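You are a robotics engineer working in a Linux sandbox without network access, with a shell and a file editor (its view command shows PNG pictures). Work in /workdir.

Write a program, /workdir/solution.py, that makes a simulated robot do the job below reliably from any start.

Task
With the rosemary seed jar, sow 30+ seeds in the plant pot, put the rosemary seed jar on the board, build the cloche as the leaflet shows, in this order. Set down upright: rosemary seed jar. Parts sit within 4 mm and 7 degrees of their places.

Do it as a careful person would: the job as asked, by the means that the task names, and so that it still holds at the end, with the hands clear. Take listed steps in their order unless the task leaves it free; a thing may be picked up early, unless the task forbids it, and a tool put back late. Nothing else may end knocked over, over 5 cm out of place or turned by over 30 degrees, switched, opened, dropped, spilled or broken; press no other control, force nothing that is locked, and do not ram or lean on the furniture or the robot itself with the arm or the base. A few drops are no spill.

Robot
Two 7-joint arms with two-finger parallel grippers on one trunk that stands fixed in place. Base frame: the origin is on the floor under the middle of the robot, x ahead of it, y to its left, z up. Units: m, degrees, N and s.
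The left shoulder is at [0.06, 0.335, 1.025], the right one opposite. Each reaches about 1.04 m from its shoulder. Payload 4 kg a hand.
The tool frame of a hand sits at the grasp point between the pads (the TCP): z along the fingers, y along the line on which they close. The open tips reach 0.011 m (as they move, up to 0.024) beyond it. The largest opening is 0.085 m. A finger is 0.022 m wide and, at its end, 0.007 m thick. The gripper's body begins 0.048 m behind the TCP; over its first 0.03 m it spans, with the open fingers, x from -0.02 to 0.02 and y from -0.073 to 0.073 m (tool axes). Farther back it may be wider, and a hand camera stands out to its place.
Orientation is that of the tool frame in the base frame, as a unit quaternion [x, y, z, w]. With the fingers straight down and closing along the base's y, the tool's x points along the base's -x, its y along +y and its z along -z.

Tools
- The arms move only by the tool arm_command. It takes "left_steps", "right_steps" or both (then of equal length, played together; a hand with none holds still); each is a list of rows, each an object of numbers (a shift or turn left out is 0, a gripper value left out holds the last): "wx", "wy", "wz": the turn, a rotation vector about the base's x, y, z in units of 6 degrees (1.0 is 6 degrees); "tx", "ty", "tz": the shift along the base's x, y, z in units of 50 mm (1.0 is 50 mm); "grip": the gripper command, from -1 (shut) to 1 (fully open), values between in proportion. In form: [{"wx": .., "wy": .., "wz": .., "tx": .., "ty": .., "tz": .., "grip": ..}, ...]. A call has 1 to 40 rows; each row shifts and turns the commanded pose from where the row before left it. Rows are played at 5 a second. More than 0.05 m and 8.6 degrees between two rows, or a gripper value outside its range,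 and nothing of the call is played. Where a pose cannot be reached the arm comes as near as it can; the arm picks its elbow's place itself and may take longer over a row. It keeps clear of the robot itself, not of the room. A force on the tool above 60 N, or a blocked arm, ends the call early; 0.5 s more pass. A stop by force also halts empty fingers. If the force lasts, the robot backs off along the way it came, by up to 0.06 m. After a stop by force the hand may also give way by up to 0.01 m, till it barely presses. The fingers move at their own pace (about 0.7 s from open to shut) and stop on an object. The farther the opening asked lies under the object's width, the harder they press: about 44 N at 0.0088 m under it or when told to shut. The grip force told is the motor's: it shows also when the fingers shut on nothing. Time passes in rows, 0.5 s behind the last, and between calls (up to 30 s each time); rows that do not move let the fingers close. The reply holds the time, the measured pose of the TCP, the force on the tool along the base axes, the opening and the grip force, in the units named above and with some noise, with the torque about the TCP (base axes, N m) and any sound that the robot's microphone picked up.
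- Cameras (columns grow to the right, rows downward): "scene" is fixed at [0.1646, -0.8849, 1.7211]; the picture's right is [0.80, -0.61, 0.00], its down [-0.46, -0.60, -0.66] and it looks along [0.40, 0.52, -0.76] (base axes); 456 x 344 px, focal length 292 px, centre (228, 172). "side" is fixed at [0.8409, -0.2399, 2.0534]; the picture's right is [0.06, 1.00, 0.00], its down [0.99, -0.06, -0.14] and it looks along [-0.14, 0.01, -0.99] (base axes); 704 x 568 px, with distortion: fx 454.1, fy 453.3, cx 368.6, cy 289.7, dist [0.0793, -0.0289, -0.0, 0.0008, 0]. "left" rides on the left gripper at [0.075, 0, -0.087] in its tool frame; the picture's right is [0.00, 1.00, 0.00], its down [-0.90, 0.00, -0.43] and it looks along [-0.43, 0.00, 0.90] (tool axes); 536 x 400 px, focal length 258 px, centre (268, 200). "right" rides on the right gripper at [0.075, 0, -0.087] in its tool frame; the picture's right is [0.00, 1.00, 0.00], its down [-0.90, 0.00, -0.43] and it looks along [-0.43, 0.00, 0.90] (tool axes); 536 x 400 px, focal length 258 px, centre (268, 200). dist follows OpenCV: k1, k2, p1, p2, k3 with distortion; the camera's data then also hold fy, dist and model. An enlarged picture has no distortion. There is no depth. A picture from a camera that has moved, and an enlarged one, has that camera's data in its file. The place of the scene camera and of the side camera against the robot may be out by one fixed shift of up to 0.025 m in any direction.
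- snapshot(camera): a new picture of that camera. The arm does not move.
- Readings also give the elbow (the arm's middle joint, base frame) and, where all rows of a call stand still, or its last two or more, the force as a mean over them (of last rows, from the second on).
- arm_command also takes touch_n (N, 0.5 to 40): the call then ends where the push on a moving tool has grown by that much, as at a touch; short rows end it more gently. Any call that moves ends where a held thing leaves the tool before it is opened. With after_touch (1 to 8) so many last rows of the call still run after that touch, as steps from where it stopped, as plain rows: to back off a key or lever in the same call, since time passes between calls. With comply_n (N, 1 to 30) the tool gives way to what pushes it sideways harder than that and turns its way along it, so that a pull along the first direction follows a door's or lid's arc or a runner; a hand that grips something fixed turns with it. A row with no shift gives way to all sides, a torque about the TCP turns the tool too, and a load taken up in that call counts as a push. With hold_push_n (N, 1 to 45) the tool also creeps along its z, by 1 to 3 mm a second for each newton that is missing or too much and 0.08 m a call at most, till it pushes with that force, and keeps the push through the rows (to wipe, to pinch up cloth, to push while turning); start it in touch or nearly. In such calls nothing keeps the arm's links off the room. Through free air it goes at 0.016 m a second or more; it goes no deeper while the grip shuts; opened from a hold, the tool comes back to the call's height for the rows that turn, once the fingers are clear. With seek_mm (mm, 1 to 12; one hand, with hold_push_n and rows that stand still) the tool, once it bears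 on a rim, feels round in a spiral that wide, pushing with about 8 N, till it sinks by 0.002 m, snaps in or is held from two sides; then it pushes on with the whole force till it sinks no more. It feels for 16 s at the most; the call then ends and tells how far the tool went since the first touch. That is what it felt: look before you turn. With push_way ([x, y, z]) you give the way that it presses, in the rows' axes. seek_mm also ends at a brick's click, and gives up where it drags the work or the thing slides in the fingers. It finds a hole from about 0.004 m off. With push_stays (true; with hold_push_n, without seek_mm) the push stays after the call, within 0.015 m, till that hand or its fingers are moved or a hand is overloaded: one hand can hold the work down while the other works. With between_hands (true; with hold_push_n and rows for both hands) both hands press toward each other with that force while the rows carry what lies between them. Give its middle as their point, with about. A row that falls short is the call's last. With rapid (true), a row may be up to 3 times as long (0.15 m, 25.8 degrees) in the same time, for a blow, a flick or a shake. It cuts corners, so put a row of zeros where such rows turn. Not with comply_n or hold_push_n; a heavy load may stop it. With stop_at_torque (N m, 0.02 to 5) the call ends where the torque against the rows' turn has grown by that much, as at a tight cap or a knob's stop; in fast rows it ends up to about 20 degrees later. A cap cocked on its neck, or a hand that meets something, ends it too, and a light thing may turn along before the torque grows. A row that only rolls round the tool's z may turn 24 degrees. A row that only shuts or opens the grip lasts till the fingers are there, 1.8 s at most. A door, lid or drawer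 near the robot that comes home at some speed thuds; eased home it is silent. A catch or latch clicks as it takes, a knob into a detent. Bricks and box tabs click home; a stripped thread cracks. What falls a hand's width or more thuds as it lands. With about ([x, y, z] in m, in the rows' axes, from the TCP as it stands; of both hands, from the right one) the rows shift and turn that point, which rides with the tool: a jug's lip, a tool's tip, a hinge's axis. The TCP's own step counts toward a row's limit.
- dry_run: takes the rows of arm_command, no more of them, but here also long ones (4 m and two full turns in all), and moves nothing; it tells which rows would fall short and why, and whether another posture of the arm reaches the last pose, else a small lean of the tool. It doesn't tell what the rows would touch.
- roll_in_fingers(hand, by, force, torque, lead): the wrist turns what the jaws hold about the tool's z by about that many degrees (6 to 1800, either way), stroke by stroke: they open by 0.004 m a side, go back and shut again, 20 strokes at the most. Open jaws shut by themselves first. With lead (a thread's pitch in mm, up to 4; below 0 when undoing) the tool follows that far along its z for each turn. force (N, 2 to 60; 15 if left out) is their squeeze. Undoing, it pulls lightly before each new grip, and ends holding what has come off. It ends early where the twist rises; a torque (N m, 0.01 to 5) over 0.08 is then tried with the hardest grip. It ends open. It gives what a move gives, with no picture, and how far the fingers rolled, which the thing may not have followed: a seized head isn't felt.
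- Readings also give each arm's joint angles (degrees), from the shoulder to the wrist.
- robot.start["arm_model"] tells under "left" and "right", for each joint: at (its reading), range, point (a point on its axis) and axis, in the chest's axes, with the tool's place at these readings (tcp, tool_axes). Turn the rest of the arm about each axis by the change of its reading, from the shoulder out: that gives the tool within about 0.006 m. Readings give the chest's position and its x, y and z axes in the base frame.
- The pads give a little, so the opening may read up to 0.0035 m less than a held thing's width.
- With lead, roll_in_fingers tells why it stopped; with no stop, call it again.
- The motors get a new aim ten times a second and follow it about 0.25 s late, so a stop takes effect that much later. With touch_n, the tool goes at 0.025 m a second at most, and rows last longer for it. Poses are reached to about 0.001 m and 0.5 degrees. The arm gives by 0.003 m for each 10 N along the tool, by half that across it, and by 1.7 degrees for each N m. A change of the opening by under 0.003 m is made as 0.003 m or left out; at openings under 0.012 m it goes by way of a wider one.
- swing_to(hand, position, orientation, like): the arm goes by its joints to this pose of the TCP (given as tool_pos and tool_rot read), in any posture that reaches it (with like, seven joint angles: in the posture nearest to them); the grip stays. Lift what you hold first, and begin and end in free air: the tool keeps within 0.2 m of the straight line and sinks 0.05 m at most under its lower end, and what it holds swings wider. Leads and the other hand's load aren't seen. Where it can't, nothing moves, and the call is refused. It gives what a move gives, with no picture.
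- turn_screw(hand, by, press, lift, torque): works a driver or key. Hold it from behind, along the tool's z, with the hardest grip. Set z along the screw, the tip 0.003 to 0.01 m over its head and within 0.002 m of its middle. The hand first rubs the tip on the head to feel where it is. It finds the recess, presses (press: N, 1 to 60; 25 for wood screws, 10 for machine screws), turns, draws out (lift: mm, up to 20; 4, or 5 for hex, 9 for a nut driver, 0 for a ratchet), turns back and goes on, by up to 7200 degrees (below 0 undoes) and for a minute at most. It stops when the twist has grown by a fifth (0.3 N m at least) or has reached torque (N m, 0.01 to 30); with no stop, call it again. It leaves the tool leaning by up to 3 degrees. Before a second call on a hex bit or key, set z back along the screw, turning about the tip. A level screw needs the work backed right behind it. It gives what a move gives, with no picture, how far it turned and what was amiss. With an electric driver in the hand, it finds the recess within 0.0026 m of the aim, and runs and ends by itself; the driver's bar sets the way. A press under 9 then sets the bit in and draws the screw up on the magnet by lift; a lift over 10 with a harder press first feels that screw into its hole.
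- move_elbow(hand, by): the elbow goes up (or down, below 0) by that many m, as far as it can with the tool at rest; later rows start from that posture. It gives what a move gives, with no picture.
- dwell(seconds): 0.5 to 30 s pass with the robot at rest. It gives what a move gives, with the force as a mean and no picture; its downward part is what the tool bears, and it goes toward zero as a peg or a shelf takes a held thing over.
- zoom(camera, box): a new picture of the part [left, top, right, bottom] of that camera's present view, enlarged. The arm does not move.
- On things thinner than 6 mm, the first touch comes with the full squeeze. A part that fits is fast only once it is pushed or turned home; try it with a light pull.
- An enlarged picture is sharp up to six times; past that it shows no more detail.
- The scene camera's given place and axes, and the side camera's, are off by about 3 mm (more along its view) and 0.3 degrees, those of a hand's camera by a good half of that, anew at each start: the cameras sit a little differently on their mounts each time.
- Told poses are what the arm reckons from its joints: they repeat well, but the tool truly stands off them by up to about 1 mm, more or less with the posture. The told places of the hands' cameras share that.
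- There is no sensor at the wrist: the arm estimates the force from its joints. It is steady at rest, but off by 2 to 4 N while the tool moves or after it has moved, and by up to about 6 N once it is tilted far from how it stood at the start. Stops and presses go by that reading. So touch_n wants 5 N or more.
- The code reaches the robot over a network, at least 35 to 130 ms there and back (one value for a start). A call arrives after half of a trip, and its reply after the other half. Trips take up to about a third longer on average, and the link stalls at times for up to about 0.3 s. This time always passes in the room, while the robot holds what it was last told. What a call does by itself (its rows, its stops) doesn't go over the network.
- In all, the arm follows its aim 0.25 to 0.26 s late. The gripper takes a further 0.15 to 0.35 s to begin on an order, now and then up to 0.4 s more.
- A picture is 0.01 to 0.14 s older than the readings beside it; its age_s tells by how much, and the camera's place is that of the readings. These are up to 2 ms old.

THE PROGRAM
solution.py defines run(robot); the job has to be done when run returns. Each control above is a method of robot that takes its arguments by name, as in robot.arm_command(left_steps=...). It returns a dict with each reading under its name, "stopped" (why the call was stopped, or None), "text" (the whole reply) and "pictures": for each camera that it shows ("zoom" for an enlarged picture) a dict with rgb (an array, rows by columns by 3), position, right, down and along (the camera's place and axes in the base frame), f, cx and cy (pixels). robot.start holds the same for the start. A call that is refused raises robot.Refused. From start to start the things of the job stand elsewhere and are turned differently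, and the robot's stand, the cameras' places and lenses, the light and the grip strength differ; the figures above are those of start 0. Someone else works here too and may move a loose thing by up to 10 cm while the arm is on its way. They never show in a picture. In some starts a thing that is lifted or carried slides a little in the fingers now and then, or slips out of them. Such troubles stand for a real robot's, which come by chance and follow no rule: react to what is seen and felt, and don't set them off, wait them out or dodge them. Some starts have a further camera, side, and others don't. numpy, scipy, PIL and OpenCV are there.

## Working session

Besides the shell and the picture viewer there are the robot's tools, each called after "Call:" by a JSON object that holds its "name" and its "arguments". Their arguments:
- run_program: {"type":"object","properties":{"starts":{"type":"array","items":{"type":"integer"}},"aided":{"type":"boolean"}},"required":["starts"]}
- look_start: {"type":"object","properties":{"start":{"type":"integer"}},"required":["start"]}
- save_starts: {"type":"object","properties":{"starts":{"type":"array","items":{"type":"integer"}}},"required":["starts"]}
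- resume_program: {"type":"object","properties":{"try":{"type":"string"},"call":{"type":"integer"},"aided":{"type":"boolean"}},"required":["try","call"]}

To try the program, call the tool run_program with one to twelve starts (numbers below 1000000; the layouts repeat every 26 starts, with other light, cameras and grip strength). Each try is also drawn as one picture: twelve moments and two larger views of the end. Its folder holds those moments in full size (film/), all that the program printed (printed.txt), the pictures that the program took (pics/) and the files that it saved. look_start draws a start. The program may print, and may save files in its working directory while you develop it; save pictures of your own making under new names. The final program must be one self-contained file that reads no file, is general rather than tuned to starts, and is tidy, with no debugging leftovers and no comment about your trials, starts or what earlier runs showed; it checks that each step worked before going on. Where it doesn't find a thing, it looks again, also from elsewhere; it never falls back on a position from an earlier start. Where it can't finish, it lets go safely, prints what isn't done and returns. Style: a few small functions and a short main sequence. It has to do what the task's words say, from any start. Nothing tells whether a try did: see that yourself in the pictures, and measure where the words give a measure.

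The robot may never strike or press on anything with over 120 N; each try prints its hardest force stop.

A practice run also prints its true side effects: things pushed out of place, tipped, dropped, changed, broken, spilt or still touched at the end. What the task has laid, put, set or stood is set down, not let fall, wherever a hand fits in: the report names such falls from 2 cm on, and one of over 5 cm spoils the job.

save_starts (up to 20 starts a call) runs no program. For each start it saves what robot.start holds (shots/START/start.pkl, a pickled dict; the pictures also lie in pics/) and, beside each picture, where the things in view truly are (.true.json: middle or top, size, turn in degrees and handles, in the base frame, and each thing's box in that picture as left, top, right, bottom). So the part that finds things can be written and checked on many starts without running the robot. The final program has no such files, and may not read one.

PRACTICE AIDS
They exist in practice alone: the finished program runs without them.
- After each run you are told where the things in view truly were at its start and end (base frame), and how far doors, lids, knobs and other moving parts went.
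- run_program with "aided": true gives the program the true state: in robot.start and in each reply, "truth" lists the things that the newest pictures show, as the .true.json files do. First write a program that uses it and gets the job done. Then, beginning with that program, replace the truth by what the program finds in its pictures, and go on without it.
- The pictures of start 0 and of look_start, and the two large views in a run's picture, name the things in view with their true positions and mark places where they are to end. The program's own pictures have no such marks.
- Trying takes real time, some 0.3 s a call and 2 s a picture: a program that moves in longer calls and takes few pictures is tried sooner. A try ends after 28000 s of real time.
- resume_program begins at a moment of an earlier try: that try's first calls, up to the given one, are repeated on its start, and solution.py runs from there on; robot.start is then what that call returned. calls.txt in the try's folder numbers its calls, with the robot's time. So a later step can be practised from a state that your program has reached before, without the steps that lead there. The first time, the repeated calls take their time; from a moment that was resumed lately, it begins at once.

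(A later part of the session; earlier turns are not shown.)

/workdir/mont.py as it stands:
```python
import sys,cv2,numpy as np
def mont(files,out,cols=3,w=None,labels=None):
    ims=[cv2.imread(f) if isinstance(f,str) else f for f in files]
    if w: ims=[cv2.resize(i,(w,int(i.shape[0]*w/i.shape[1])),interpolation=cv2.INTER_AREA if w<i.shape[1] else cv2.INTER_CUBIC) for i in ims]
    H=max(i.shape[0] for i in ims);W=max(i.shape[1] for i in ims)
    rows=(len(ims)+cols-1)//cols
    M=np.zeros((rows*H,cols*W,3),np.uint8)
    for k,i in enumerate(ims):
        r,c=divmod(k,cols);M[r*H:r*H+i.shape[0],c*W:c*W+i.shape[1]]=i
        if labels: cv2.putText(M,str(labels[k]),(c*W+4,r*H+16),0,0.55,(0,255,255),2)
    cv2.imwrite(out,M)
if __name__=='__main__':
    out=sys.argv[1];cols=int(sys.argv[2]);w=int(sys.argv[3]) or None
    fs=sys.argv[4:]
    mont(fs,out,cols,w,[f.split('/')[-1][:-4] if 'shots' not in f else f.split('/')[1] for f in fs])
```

View /workdir/w/a.png

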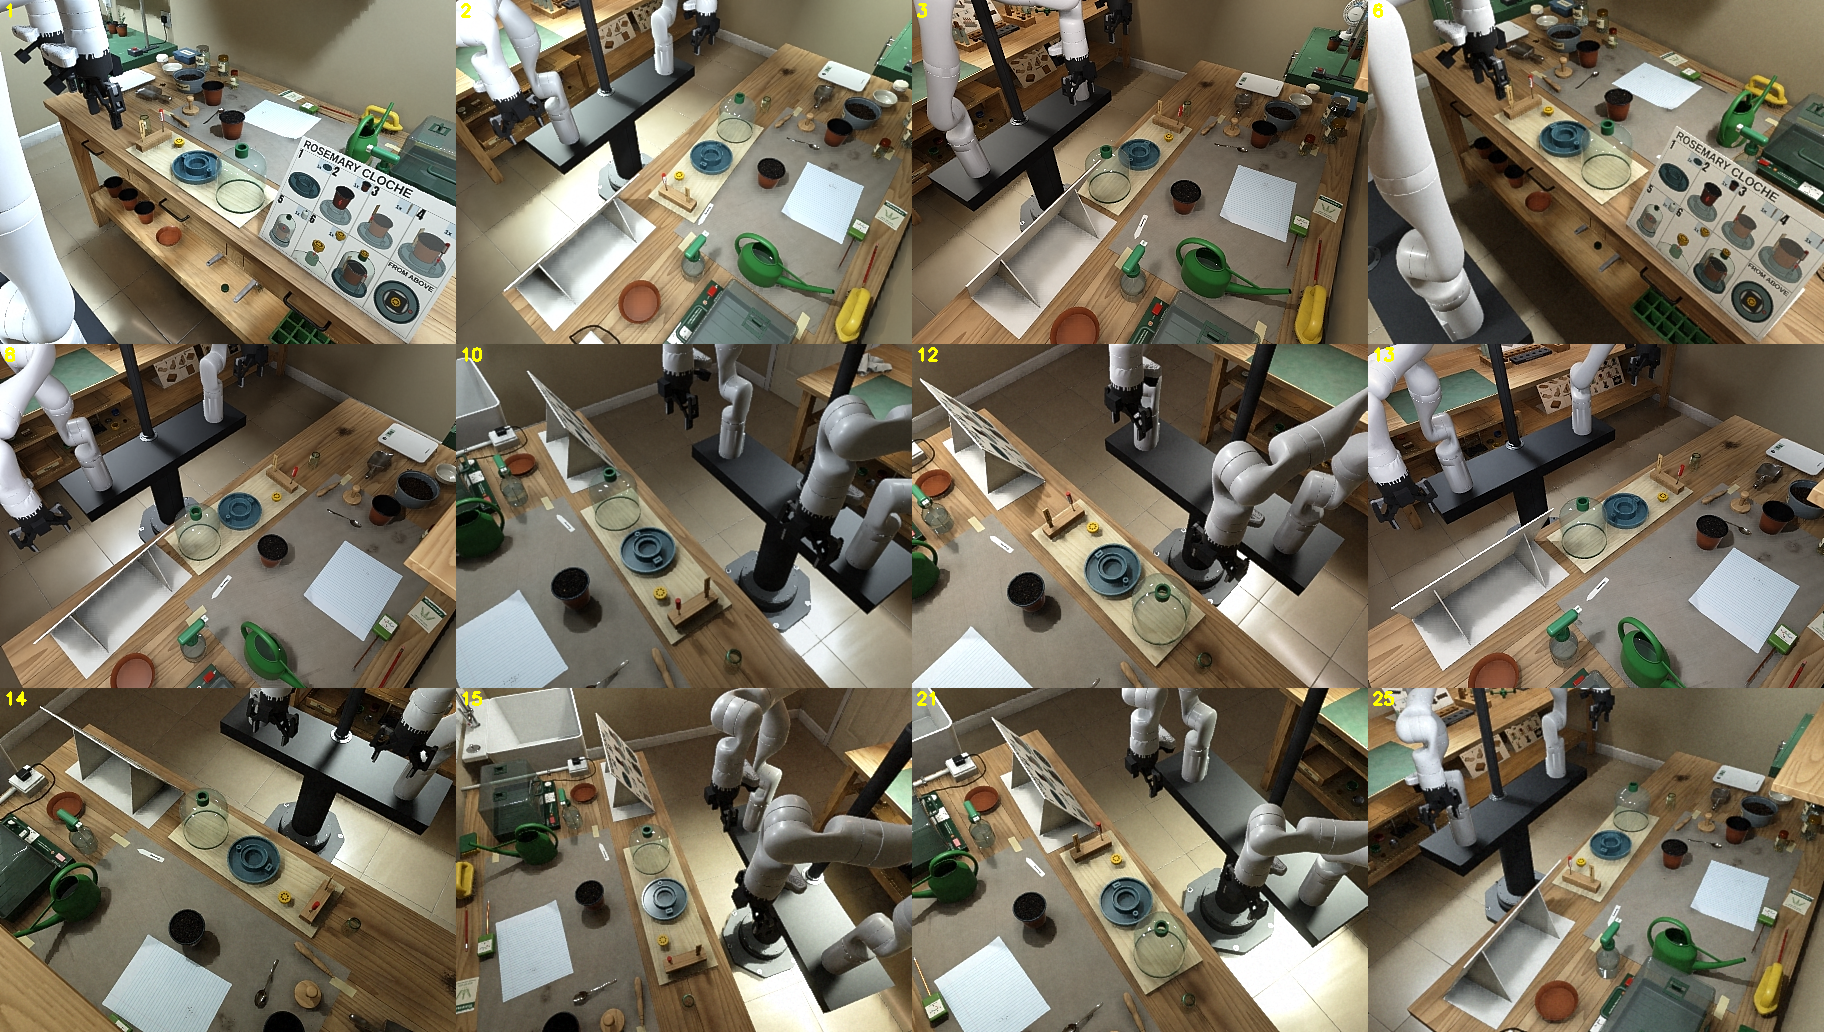

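```bash
cd /workdir; cat > lib0.py <<'E'
import numpy as np, cv2, pickle
from scipy.spatial.transform import Rotation as Rot
class Bot:
    def __init__(s,robot):
        s.r=robot; s.last=robot.start; s.cmd={}
        for h in('left','right'): s.sync(h)
        s.n=0
    def pose(s,h): return np.array(s.last[h+'_tool_pos']),Rot.from_quat(s.last[h+'_tool_rot'])
    def sync(s,h): s.cmd[h]=s.pose(h)
    def rows(s,h,p,R=None,v=0.04,w=7.5,grip=None):
        p0,R0=s.pose(h); R=R0 if R is None else R
        d=np.array(p)-p0; rv=(R*R0.inv()).as_rotvec(degrees=True)
        n=int(max(1,np.ceil(np.linalg.norm(d)/v),np.ceil(np.linalg.norm(rv)/w)))
        row=dict(zip(('tx','ty','tz','wx','wy','wz'),map(float,np.r_[d/n/0.05,rv/n/6])))
        if grip is not None: row['grip']=grip
        return [dict(row) for _ in range(n)]
    def send(s,h,rows,**k):
        for i in range(0,len(rows),40):
            s.last=s.r.arm_command(**{h+'_steps':rows[i:i+40]},**k)
            if s.last['stopped']: print('STOP',s.last['stopped']); break
        return s.last
    def move(s,h,p,R=None,v=0.04,w=7.5,grip=None,**k): return s.send(h,s.rows(h,p,R,v,w,grip),**k)
    def save(s,pic,name):
        cv2.imwrite(name+'.png',pic['rgb'][:,:,::-1]); pickle.dump(pic,open(name+'.pkl','wb'))
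    def snap(s,c,name):
        p=s.r.snapshot(camera=c); pic=p['pictures'][c]; s.save(pic,name); return pic
    def zoom(s,c,box,name):
        p=s.r.zoom(camera=c,box=[int(b) for b in box]); pic=p['pictures']['zoom']; s.save(pic,name); return pic
def proj(c,P):
    d=np.asarray(P)-c['position']; z=d@c['along']
    return np.stack([c['cx']+c['f']*(d@c['right'])/z,c['cy']+c['f']*(d@c['down'])/z],-1)
DOWN=Rot.from_quat([0,1,0,0])
def ori(yaw=0,pitch=0):
    # pitch>0: fingers lean ahead
    return Rot.from_euler('z',yaw,degrees=True)*Rot.from_euler('y',-pitch,degrees=True)*DOWN
CAM=np.array([0.075,0,-0.087]); AL=np.array([-0.43,0,0.903])
def view(P,d,yaw=0,pitch=0,up=0.0):
    R=ori(yaw,pitch); al=Rot.from_euler('y',up,degrees=True).apply(AL)
    return np.array(P)-R.apply(CAM+d*al),R
E
cat > solution.py <<'E'
import sys; sys.path.insert(0,'/workdir')
E
cat lib0.py > solution.py; cat >> solution.py <<'E'
def run(robot):
    b=Bot(robot)
    T={t['name']:t for t in robot.start['truth']} if isinstance(robot.start['truth'],list) else robot.start['truth']
    print(robot.start['truth'])
    p=b.zoom('scene',[250,130,456,344],'leaf'); print({k:(v if k!='rgb' else v.shape) for k,v in p.items()})
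    b.zoom('scene',[260,140,360,230],'leaf1')
    b.zoom('scene',[330,160,456,270],'leaf2')
    b.zoom('scene',[250,200,370,300],'leaf3')
    b.zoom('scene',[330,240,456,344],'leaf4')
    b.zoom('scene',[110,80,280,220],'board')
    r=b.move('right',*view([0.66,-0.62,0.93],0.38,0,35,10))
    print(r['text'], list(r['pictures']))
    b.snap('right','rleaf')
    b.zoom('right',[100,40,436,290],'rleafz')
    for nm,d in(('rosemary seed jar',0.22),('plant stake',0.24),('stem thermometer',0.24),('vent plug',0.25),('cloche dish',0.25),('plant pot',0.25)):
        P=np.array(T[nm]['centre'])
        r=b.move('left',*view(P,d,0,0,10)); 
        c=b.snap('left',nm.split()[-1]); u=proj(c,P); h=70 if nm not in('cloche dish',) else 100
        b.zoom('left',[u[0]-h,u[1]-h,u[0]+h,u[1]+h],nm.split()[-1]+'z')
    b.move('left',[0.45,0.25,1.12],DOWN)
    P=np.array(T['clear dome']['centre'])
    b.move('right',[0.4,-0.3,1.15],DOWN)
    b.move('right',*view(P,0.3,0,30,10))
    c=b.snap('right','dome'); u=proj(c,P); h=110
    b.zoom('right',[u[0]-h,u[1]-h,u[0]+h,u[1]+h],'domez')
E
```

```text
(no output)
```

Call:
{"name": "run_program", "arguments": {"starts": [1], "aided": true}}

```text
start 1: the program ran to its end; ended at 28 s after 32 calls; force stops 0; side effects: none; picture: runs/003_start1/film.png
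truly, at the start (base frame, m): rosemary seed jar middle [0.695, 0.283, 0.843], turned -87.0 degrees; plant pot middle [0.911, 0.024, 0.846], turned 121.0 degrees; board top [0.668, -0.042, 0.808], turned -89.0 degrees; cloche dish middle [0.668, -0.042, 0.826], turned -89.0 degrees; plant stake middle [0.621, 0.19, 0.869], turned -89.0 degrees; stem thermometer middle [0.714, 0.196, 0.869], turned -89.0 degrees; clear dome middle [0.67, -0.237, 0.901], turned -89.0 degrees; vent plug middle [0.717, 0.108, 0.82], turned -89.0 degrees; stake holder middle [0.666, 0.193, 0.823], turned -89.0 degrees
truly, at the end (base frame, m): rosemary seed jar middle [0.695, 0.283, 0.843], turned -87.0 degrees; plant pot middle [0.911, 0.024, 0.846], turned 121.0 degrees; board top [0.668, -0.042, 0.808], turned -89.0 degrees; cloche dish middle [0.668, -0.042, 0.826], turned -89.0 degrees; plant stake middle [0.621, 0.19, 0.869], turned -89.0 degrees; stem thermometer middle [0.714, 0.196, 0.869], turned -89.0 degrees; clear dome middle [0.67, -0.237, 0.901], turned -89.0 degrees; vent plug middle [0.717, 0.108, 0.82], turned -89.0 degrees; cloche board middle [0.668, -0.042, 0.804], turned -89.0 degrees; stake holder middle [0.666, 0.193, 0.823], turned -89.0 degrees; plant label middle [0.845, -0.349, 0.804], turned -80.0 degrees; cloche leaflet middle [0.677, -0.592, 0.933], turned -91.0 degrees
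truly, parts that move: seed drawer slides from 0 (shut) to 300 (open) mm: 0 at the start, 0 to 0 on the way, 0 at the end; label drawer slides from 0 (shut) to 300 (open) mm: 0 at the start, 0 to 0 on the way, 0 at the end
[{'name': 'rosemary seed jar', 'centre': [0.695, 0.283, 0.843], 'size': [0.04, 0.04, 0.086], 'yaw': -87.0, 'tilt': 0, 'foot_top_z': [0.8, 0.886]}, {'name': 'plant pot', 'centre': [0.911, 0.024, 0.846], 'size': [0.101, 0.101, 0.085], 'yaw': 121.0, 'tilt': 0, 'foot_top_z': [0.803, 0.888]}, {'name': 'board', 'top': [0.668, -0.042, 0.808], 'size': [0.55, 0.19], 'yaw': -89.0}, {'name': 'cloche dish', 'centre': [0.668, -0.042, 0.826], 'size': [0.168, 0.168, 0.037], 'yaw': -89.0, 'tilt': 0, 'foot_top_z': [0.808, 0.845]}, {'name': 'plant stake', 'centre': [0.621, 0.19, 0.869], 'size': [0.003, 0.018, 0.115], 'yaw': -89.0, 'tilt': 2, 'foot_top_z': [0.812, 0.927]}, {'name': 'stem thermometer', 'centre': [0.714, 0.196, 0.869], 'size': [0.014, 0.014, 0.115], 'yaw': -89.0, 'tilt': 4, 'foot_top_z': [0.811, 0.927]}, {'name': 'clear dome', 'centre': [0.67, -0.237, 0.901], 'size': [0.152, 0.152, 0.186], 'yaw': -89.0, 'tilt': 0, 'foot_top_z': [0.808, 0.994]}, {'name': 'vent plug', 'centre': [0.717, 0.108, 0.82], 'size': [0.038, 0.038, 0.025], 'yaw': -89.0, 'tilt': 0, 'foot_top_z': [0.808, 0.833]}, {'name': 'stake holder', 'centre': [0.666, 0.193, 0.823], 'size': [0.04, 0.14, 0.03], 'yaw': -89.0, 'tilt': 0, 'foot_top_z': [0.808, 0.838]}]
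{'position': array([ 0.0583, -0.7756,  1.5462]), 'right': array([ 0.6877, -0.726 ,  0.    ]), 'down': array([-0.4536, -0.4297, -0.7807]), 'along': array([ 0.5668,  0.537 , -0.6248]), 'f': 569.1, 'cx': 89.5, 'cy': 67.5, 'age_s': 0.096, 'rgb': (344, 456, 3)}
t: 5.2
left_tool_pos: [0.4123, 0.2034, 1.1274]
left_tool_rot: [0.0, 1.0, 0.0, 0.0]
left_wrist_force: [0.2, -0.8, 0.2]
left_moment: [0.17, -0.09, -0.02]
left_width: 0.0851
left_finger_force: 0.0
left_joint angles: [-13.8, 11.8, -42.3, 81.5, 7.9, 89.8, 152.1]
left_elbow: [0.1381, 0.3559, 1.4378]
right_tool_pos: [0.4786, -0.6191, 1.1448]
right_tool_rot: [-0.002, 0.954, 0.0, 0.3]
right_wrist_force: [-0.1, -1.6, 0.2]
right_moment: [0.26, -0.02, 0.08]
right_width: 0.0851
right_finger_force: 0.0
right_joint angles: [82.1, -55.7, 60.5, 90.1, 57.6, 79.5, 171.0]
right_elbow: [0.0209, -0.672, 1.2658]
right joints allow a turn about the tool's z of: [360.0, -10.0]
chest position: [-0.0001, 0.0001, 1.0248]
chest axes: [[1.0, 0.0, 0.0], [0.0, 1.0, 0.0], [0.0, 0.0, 1.0]] []
```

```bash
cd /workdir; ls runs/003_start1 runs/003_start1/*/; cat runs/003_start1/calls.txt | head -10; D=runs/003_start1; python3 mont.py w/a.png 3 0 $D/leaf.png $D/leaf1.png $D/leaf2.png $D/leaf3.png $D/leaf4.png $D/board.png $D/rleaf.png $D/rleafz.png
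```

```text
runs/003_start1:
board.pkl
board.png
calls.txt
dish.pkl
dish.png
dishz.pkl
dishz.png
dome.pkl
dome.png
domez.pkl
domez.png
film
film.png
jar.pkl
jar.png
jarz.pkl
jarz.png
leaf.pkl
leaf.png
leaf1.pkl
leaf1.png
leaf2.pkl
leaf2.png
leaf3.pkl
leaf3.png
leaf4.pkl
leaf4.png
pics
plug.pkl
plug.png
plugz.pkl
plugz.png
pot.pkl
pot.png
potz.pkl
potz.png
printed.txt
rleaf.pkl
rleaf.png
rleafz.pkl
rleafz.png
solution.py
stake.pkl
stake.png
stakez.pkl
stakez.png
thermometer.pkl
thermometer.png
thermometerz.pkl
thermometerz.png

runs/003_start1/film/:
00_0s.png
01_5s.png
02_5s.png
03_12s.png
04_12s.png
05_17s.png
06_17s.png
07_22s.png
08_22s.png
09_27s.png
10_27s.png
11_28s.png

runs/003_start1/pics/:
000_left.json
000_left.png
000_right.json
000_right.png
000_scene.json
000_scene.png
000_side.json
000_side.png
001_zoom.json
001_zoom.png
002_zoom.json
002_zoom.png
003_zoom.json
003_zoom.png
004_zoom.json
004_zoom.png
005_zoom.json
005_zoom.png
006_zoom.json
006_zoom.png
009_right.json
009_right.png
010_zoom.json
010_zoom.png
012_left.json
012_left.png
013_zoom.json
013_zoom.png
015_left.json
015_left.png
016_zoom.json
016_zoom.png
019_left.json
019_left.png
020_zoom.json
020_zoom.png
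022_left.json
022_left.png
023_zoom.json
023_zoom.png
026_left.json
026_left.png
027_zoom.json
027_zoom.png
029_left.json
029_left.png
030_zoom.json
030_zoom.png
035_right.json
035_right.png
036_zoom.json
036_zoom.png
1 0.1 s zoom
2 0.2 s zoom
3 0.4 s zoom
4 0.5 s zoom
5 0.6 s zoom
6 0.8 s zoom
7 5.2 s arm_command
8 5.4 s snapshot
9 5.5 s zoom
10 8.0 s arm_command
```

View /workdir/w/a.png

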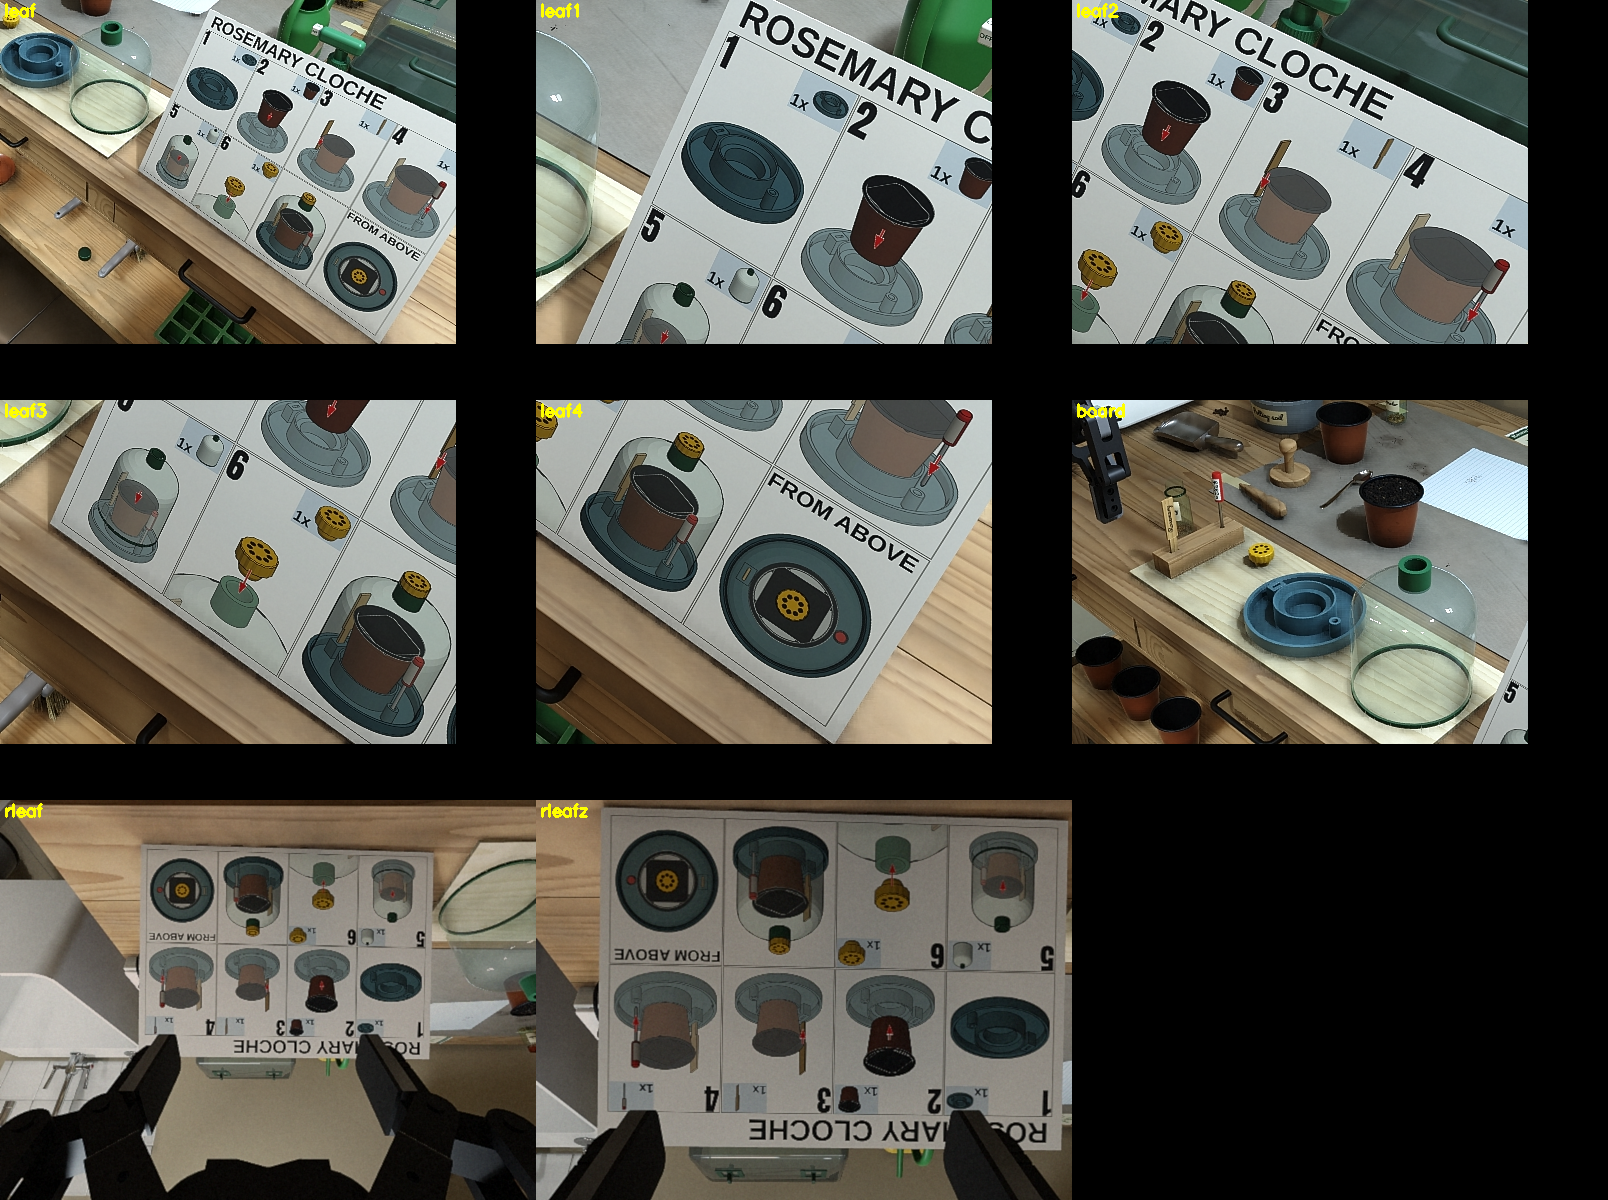

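```bash
cd /workdir; D=runs/003_start1; python3 mont.py w/a.png 3 0 $D/jar.png $D/jarz.png $D/stakez.png $D/thermometerz.png $D/plugz.png $D/dishz.png $D/potz.png $D/dome.png $D/domez.png
```

```text
(no output)
```

View /workdir/w/a.png

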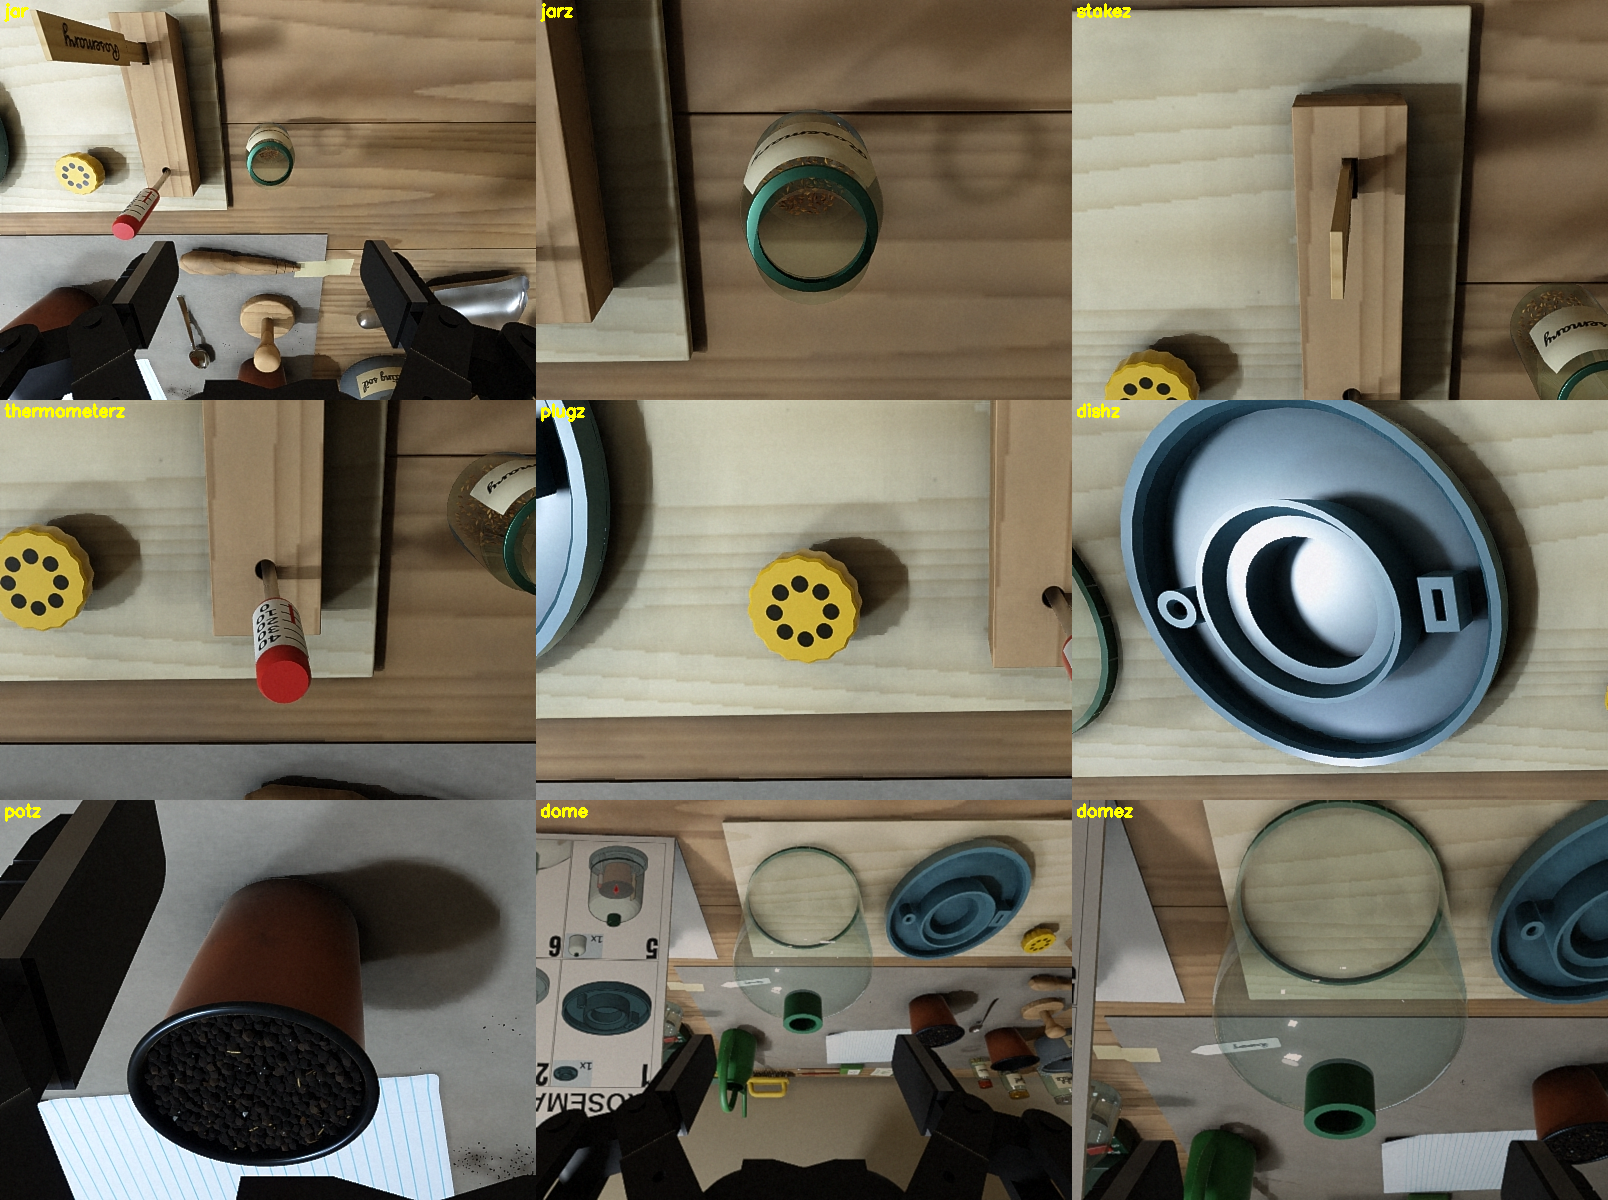

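View /workdir/runs/003_start1/film.png

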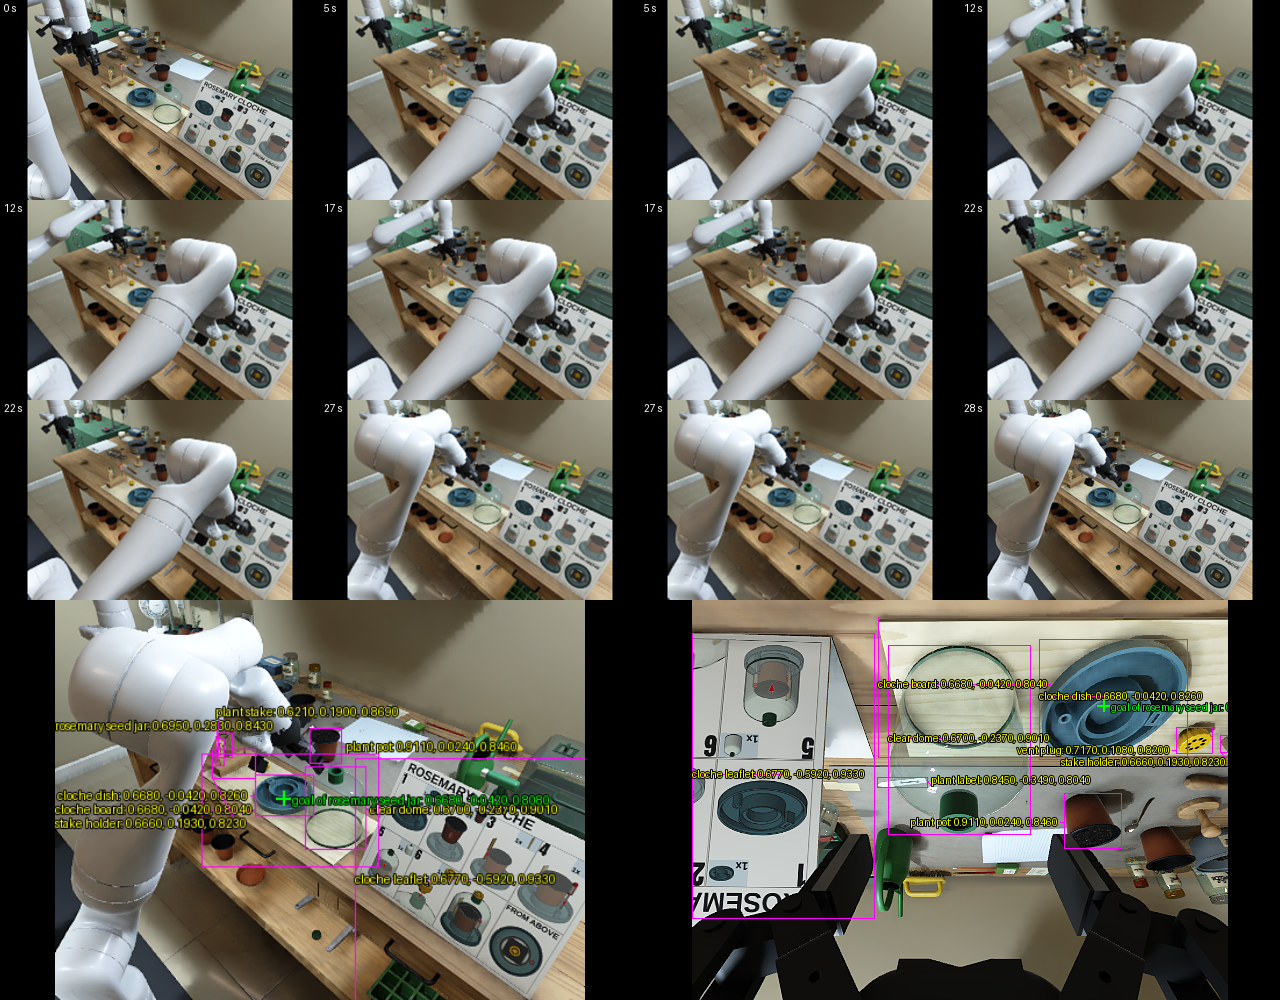

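```bash
cd /workdir; D=runs/003_start1; cat $D/calls.txt | tail -24; cat $D/pics/026_left.json;echo; cat $D/pics/029_left.json; echo; cat $D/pics/027_zoom.json; tail -5 $D/printed.txt
```

```text
9 5.5 s zoom
10 8.0 s arm_command
11 8.1 s snapshot
12 8.2 s zoom
13 9.7 s arm_command
14 9.8 s snapshot
15 9.9 s zoom
16 11.5 s arm_command
17 11.6 s snapshot
18 11.8 s zoom
19 14.1 s arm_command
20 14.2 s snapshot
21 14.3 s zoom
22 17.3 s arm_command
23 17.4 s snapshot
24 17.6 s zoom
25 18.5 s arm_command
26 18.6 s snapshot
27 18.7 s zoom
28 22.4 s arm_command
29 25.6 s arm_command
30 27.2 s arm_command
31 27.4 s snapshot
32 27.5 s zoom
{"position": [0.6281, 0.0932, 1.0758], "right": [0.0044, 1.0, -0.0039], "down": [0.8976, -0.0023, 0.4406], "along": [0.4406, -0.0054, -0.8976], "f": 258.0, "cx": 268.0, "cy": 200.0, "age_s": 0.027}
{"position": [0.629, 0.094, 1.0751], "right": [0.0035, 1.0, -0.005], "down": [0.8968, -0.0009, 0.4424], "along": [0.4424, -0.006, -0.8968], "f": 258.0, "cx": 268.0, "cy": 200.0, "age_s": 0.039}
{"position": [0.6281, 0.0932, 1.0758], "right": [0.0044, 1.0, -0.0039], "down": [0.8976, -0.0023, 0.4407], "along": [0.4407, -0.0054, -0.8976], "f": 516.1, "cx": 536.0, "cy": 358.0, "age_s": 0.033}right_joint angles: [82.1, -55.7, 60.5, 90.1, 57.6, 79.5, 171.0]
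right_elbow: [0.0209, -0.672, 1.2658]
right joints allow a turn about the tool's z of: [360.0, -10.0]
chest position: [-0.0001, 0.0001, 1.0248]
chest axes: [[1.0, 0.0, 0.0], [0.0, 1.0, 0.0], [0.0, 0.0, 1.0]] []
```

```bash
cd /workdir; cat >> lib0.py <<'E'
def up(yaw=0,pitch=0,roll=0):
    return Rot.from_euler('z',yaw,degrees=True)*Rot.from_euler('y',-pitch,degrees=True)*DOWN*Rot.from_euler('z',180+roll,degrees=True)
def viewu(P,d,yaw=0,elev=90,off=10):
    # camera ray to P is 'elev' below level; P appears 'off' degrees above the picture's middle
    pitch=(90-elev)+25.5-off
    R=up(yaw,pitch); al=Rot.from_euler('y',off,degrees=True).apply(AL)
    return np.array(P)-R.apply(CAM+d*al),R
def flip(b):
    b.last=b.r.arm_command(left_steps=[{'wz':180/8/6}]*8,right_steps=[{'wz':-180/8/6}]*8)
def truth(r): return {t['name']:t for t in r['truth']}
def zoomat(b,h,P,size,name):
    c=b.r.snapshot(camera=h)['pictures'][h]; u=proj(c,P); s=max(34,size/2*c['f']/((np.array(P)-c['position'])@c['along']))
    return b.zoom(h,[max(0,u[0]-s*1.34),max(0,u[1]-s),min(536,u[0]+s*1.34),min(400,u[1]+s)],name)
E
cat lib0.py > solution.py; cat >> solution.py <<'E'
def run(robot):
    b=Bot(robot)
    T=truth(robot.start)
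    flip(b); print(b.last['text'])
    def go(h,P,d,yaw,elev,size,name,off=10):
        p,R=viewu(P,d,yaw,elev,off)
        cur=b.pose(h)[0]
        r=b.move(h,p,R)
        print(name,np.round(p,3),np.round(b.pose(h)[0]-p,4),r[h+'_joint angles'],r[h+'_elbow'])
        zoomat(b,h,P,size,name)
    C=lambda n:np.array(T[n]['centre'])
    b.move('right',[0.35,-0.5,1.15],up(0,20))
    go('left',C('rosemary seed jar'),0.25,0,20,0.11,'jar20')
    go('left',C('plant stake'),0.25,-30,25,0.14,'stake25')
    b.move('left',[0.5,0.3,1.05],up(-30,60))
    go('left',C('vent plug'),0.27,-45,35,0.07,'plug35')
    b.move('left',[0.5,0.1,1.1],up(-20,40))
    D=C('cloche dish')
    go('left',D,0.28,-30,90,0.2,'dish90L')
    go('left',D,0.26,-30,60,0.2,'dish60L')
    go('left',D,0.26,0,35,0.16,'dish35L')
    b.move('left',[0.6,0.0,1.0],up(0,70))
    go('left',C('plant pot'),0.3,0,25,0.14,'pot25')
    go('left',C('plant pot'),0.24,-10,55,0.14,'pot55')
    b.move('left',[0.6,0.1,1.1],up(0,50))
    b.move('left',[0.4,0.4,1.1],up(0,50))
    b.move('right',[0.45,-0.2,1.15],up(0,40))
    N=C('clear dome')+[0,0,0.08]
    go('right',N,0.2,10,80,0.06,'neck80')
    go('right',N,0.2,10,20,0.08,'neck20')
    b.move('right',[0.4,-0.22,1.05],up(0,70))
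    go('right',C('clear dome'),0.34,0,10,0.22,'dome10')
    b.move('right',[0.45,-0.1,1.1],up(0,50))
    go('right',D,0.28,20,85,0.2,'dish85R')
    b.move('right',[0.45,-0.1,1.1],up(0,50))
    # grippers seen by the other hand
    b.move('right',[0.42,-0.12,1.15],up(0,0))
    P=np.array([0.42,-0.12,1.22])
    go('left',P,0.36,-90,0,0.3,'gripside')
    b.move('right',[0.42,-0.12,1.15],up(-90,0))
    zoomat(b,'left',P,0.3,'gripfront')
    zoomat(b,'left',P-[0,0,0.04],0.14,'gripfrontz')
    b.last=robot.arm_command(right_steps=[{'grip':0}]); zoomat(b,'left',P-[0,0,0.04],0.14,'gripfronth'); b.snap('right','selfh')
    b.last=robot.arm_command(right_steps=[{'grip':-1}]); zoomat(b,'left',P-[0,0,0.04],0.14,'gripfrontc'); b.snap('right','selfc')
    print(b.last['text'])
E
```

```text
(no output)
```

Call:
{"name": "run_program", "arguments": {"starts": [1], "aided": true}}

```text
start 1: the program ran to its end; ended at 78 s after 64 calls; force stops 0; side effects: none; picture: runs/004_start1/film.png
truly, at the start (base frame, m): rosemary seed jar middle [0.695, 0.283, 0.843], turned -87.0 degrees; plant pot middle [0.911, 0.024, 0.846], turned 121.0 degrees; board top [0.668, -0.042, 0.808], turned -89.0 degrees; cloche dish middle [0.668, -0.042, 0.826], turned -89.0 degrees; plant stake middle [0.621, 0.19, 0.869], turned -89.0 degrees; stem thermometer middle [0.714, 0.196, 0.869], turned -89.0 degrees; clear dome middle [0.67, -0.237, 0.901], turned -89.0 degrees; vent plug middle [0.717, 0.108, 0.82], turned -89.0 degrees; stake holder middle [0.666, 0.193, 0.823], turned -89.0 degrees
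truly, at the end (base frame, m): rosemary seed jar middle [0.695, 0.283, 0.843], turned -87.0 degrees; plant pot middle [0.911, 0.024, 0.846], turned 121.0 degrees; board top [0.668, -0.042, 0.808], turned -89.0 degrees; cloche dish middle [0.668, -0.042, 0.826], turned -89.0 degrees; plant stake middle [0.621, 0.19, 0.869], turned -89.0 degrees; stem thermometer middle [0.714, 0.196, 0.869], turned -89.0 degrees; clear dome middle [0.67, -0.237, 0.901], turned -89.0 degrees; vent plug middle [0.717, 0.108, 0.82], turned -89.0 degrees; stake holder middle [0.666, 0.193, 0.823], turned -89.0 degrees; cloche board middle [0.668, -0.042, 0.804], turned -89.0 degrees
truly, parts that move: seed drawer slides from 0 (shut) to 300 (open) mm: 0 at the start, 0 to 0 on the way, 0 at the end; label drawer slides from 0 (shut) to 300 (open) mm: 0 at the start, 0 to 0 on the way, 0 at the end; mister nozzle turns from 0 (shut) to 90 (open) degrees: 90 at the start, 90 to 90 on the way, 90 at the end; mister trigger turns from 0 (shut) to 20 (open) degrees: -0 at the start, -0 to -0 on the way, -0 at the end
0, 0.0], [0.0, 0.0, 1.0]]
jar20 [0.541 0.283 0.847] [-0.0535 -0.033   0.1173] [66.7, 10.0, 50.8, 145.1, -21.7, -20.4, 3.8] [0.0979, 0.2609, 1.4381]
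stake25 [0.488 0.267 0.886] [-0.0008 -0.0165  0.078 ] [66.6, 10.1, 50.8, 145.1, -21.6, -20.4, 3.7] [0.0979, 0.2609, 1.4381]
plug35 [0.601 0.224 0.875] [-0.0002 -0.0005 -0.0009] [-18.7, 50.8, -2.6, 125.1, 63.0, -66.8, -2.6] [0.3669, 0.4391, 1.2911]
dish90L [ 0.625 -0.017  1.002] [-0.0003  0.0005  0.0009] [8.6, 52.0, -62.5, 57.1, 51.4, 77.9, -27.4] [0.3863, 0.29, 1.288]
dish60L [0.563 0.018 0.937] [0.0004 0.0005 0.0001] [-5.3, 38.7, -56.1, 116.0, 112.0, 33.6, -100.4] [0.317, 0.362, 1.3561]
dish35L [ 0.512 -0.042  0.875] [-0.0004 -0.0002 -0.0001] [38.5, 62.3, -41.9, 113.8, 119.9, 96.8, -152.9] [0.3541, 0.1051, 1.2239]
pot25 [0.712 0.024 0.884] [-0.     -0.0004  0.0009] [21.0, 66.2, -31.9, 100.7, 144.4, 83.8, -147.0] [0.4199, 0.1982, 1.197]
pot55 [0.794 0.045 0.929] [ 0.0003 -0.0005 -0.0005] [6.0, 52.7, -38.0, 79.9, 98.8, 33.7, -88.5] [0.3911, 0.302, 1.283]
neck80 [ 0.606 -0.248  1.067] [-0.0014 -0.0007  0.0009] [40.6, 18.4, 45.1, 90.8, -22.2, 52.0, 20.2] [0.1691, -0.246, 1.423]
neck20 [ 0.564 -0.256  0.968] [0.0112 0.0015 0.0226] [-25.8, 33.9, -43.0, 144.8, -9.8, -64.2, 25.0] [0.2648, -0.437, 1.3759]
dome10 [ 0.429 -0.237  0.894] [ 0.1445 -0.0165  0.098 ] [-31.7, 38.1, -52.9, 144.9, -14.3, -66.1, 32.9] [0.2731, -0.471, 1.359]
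dish85R [ 0.608 -0.064  0.997] [-0.001   0.0007  0.0005] [-5.6, 43.8, -64.5, 79.0, -127.1, -65.4, 138.1] [0.345, -0.3671, 1.3321]
gripside [0.42  0.136 1.171] [0.0014 0.0005 0.0004] [124.0, -106.6, 60.7, 121.1, 26.9, 31.7, 51.0] [0.2938, 0.6609, 0.91]
t: 77.6
left_tool_pos: [0.4213, 0.1367, 1.1712]
left_tool_rot: [0.427, -0.428, 0.564, 0.562]
left_wrist_force: [2.5, 1.4, -0.1]
left_mean force: [2.54, 1.49, -0.05]
left_moment: [0.27, -0.21, 0.06]
left_width: 0.0851
left_finger_force: 0.0
left_joint angles: [124.0, -106.6, 60.7, 121.1, 26.9, 31.7, 51.0]
left_elbow: [0.2938, 0.6609, 0.91]
right_tool_pos: [0.4201, -0.1196, 1.1498]
right_tool_rot: [-0.705, 0.71, -0.001, 0.001]
right_wrist_force: [-0.2, -2.3, 0.3]
right_mean force: [-0.28, -2.25, 0.3]
right_moment: [0.53, 0.09, -0.09]
right_width: 0.0
right_finger_force: 24.8
right_joint angles: [-1.6, 20.0, -49.3, 69.9, -164.7, -96.4, 45.4]
right_elbow: [0.1991, -0.3411, 1.4221]
right joints allow a turn about the tool's z of: [230.0, -160.0]
chest position: [-0.0001, 0.0001, 1.0248]
chest axes: [[1.0, 0.0, 0.0], [0.0, 1.0, 0.0], [0.0, 0.0, 1.0]]
```

```bash
cd /workdir; D=runs/004_start1; python3 mont.py w/a.png 3 0 $(for n in jar20 stake25 plug35 dish90L dish60L dish35L pot25 pot55 neck80; do echo $D/$n.png; done);python3 mont.py w/b.png 3 0 $(for n in neck20 dome10 dish85R gripside gripfront gripfrontz gripfronth gripfrontc selfh; do echo $D/$n.png; done)
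```

```text
(no output)
```

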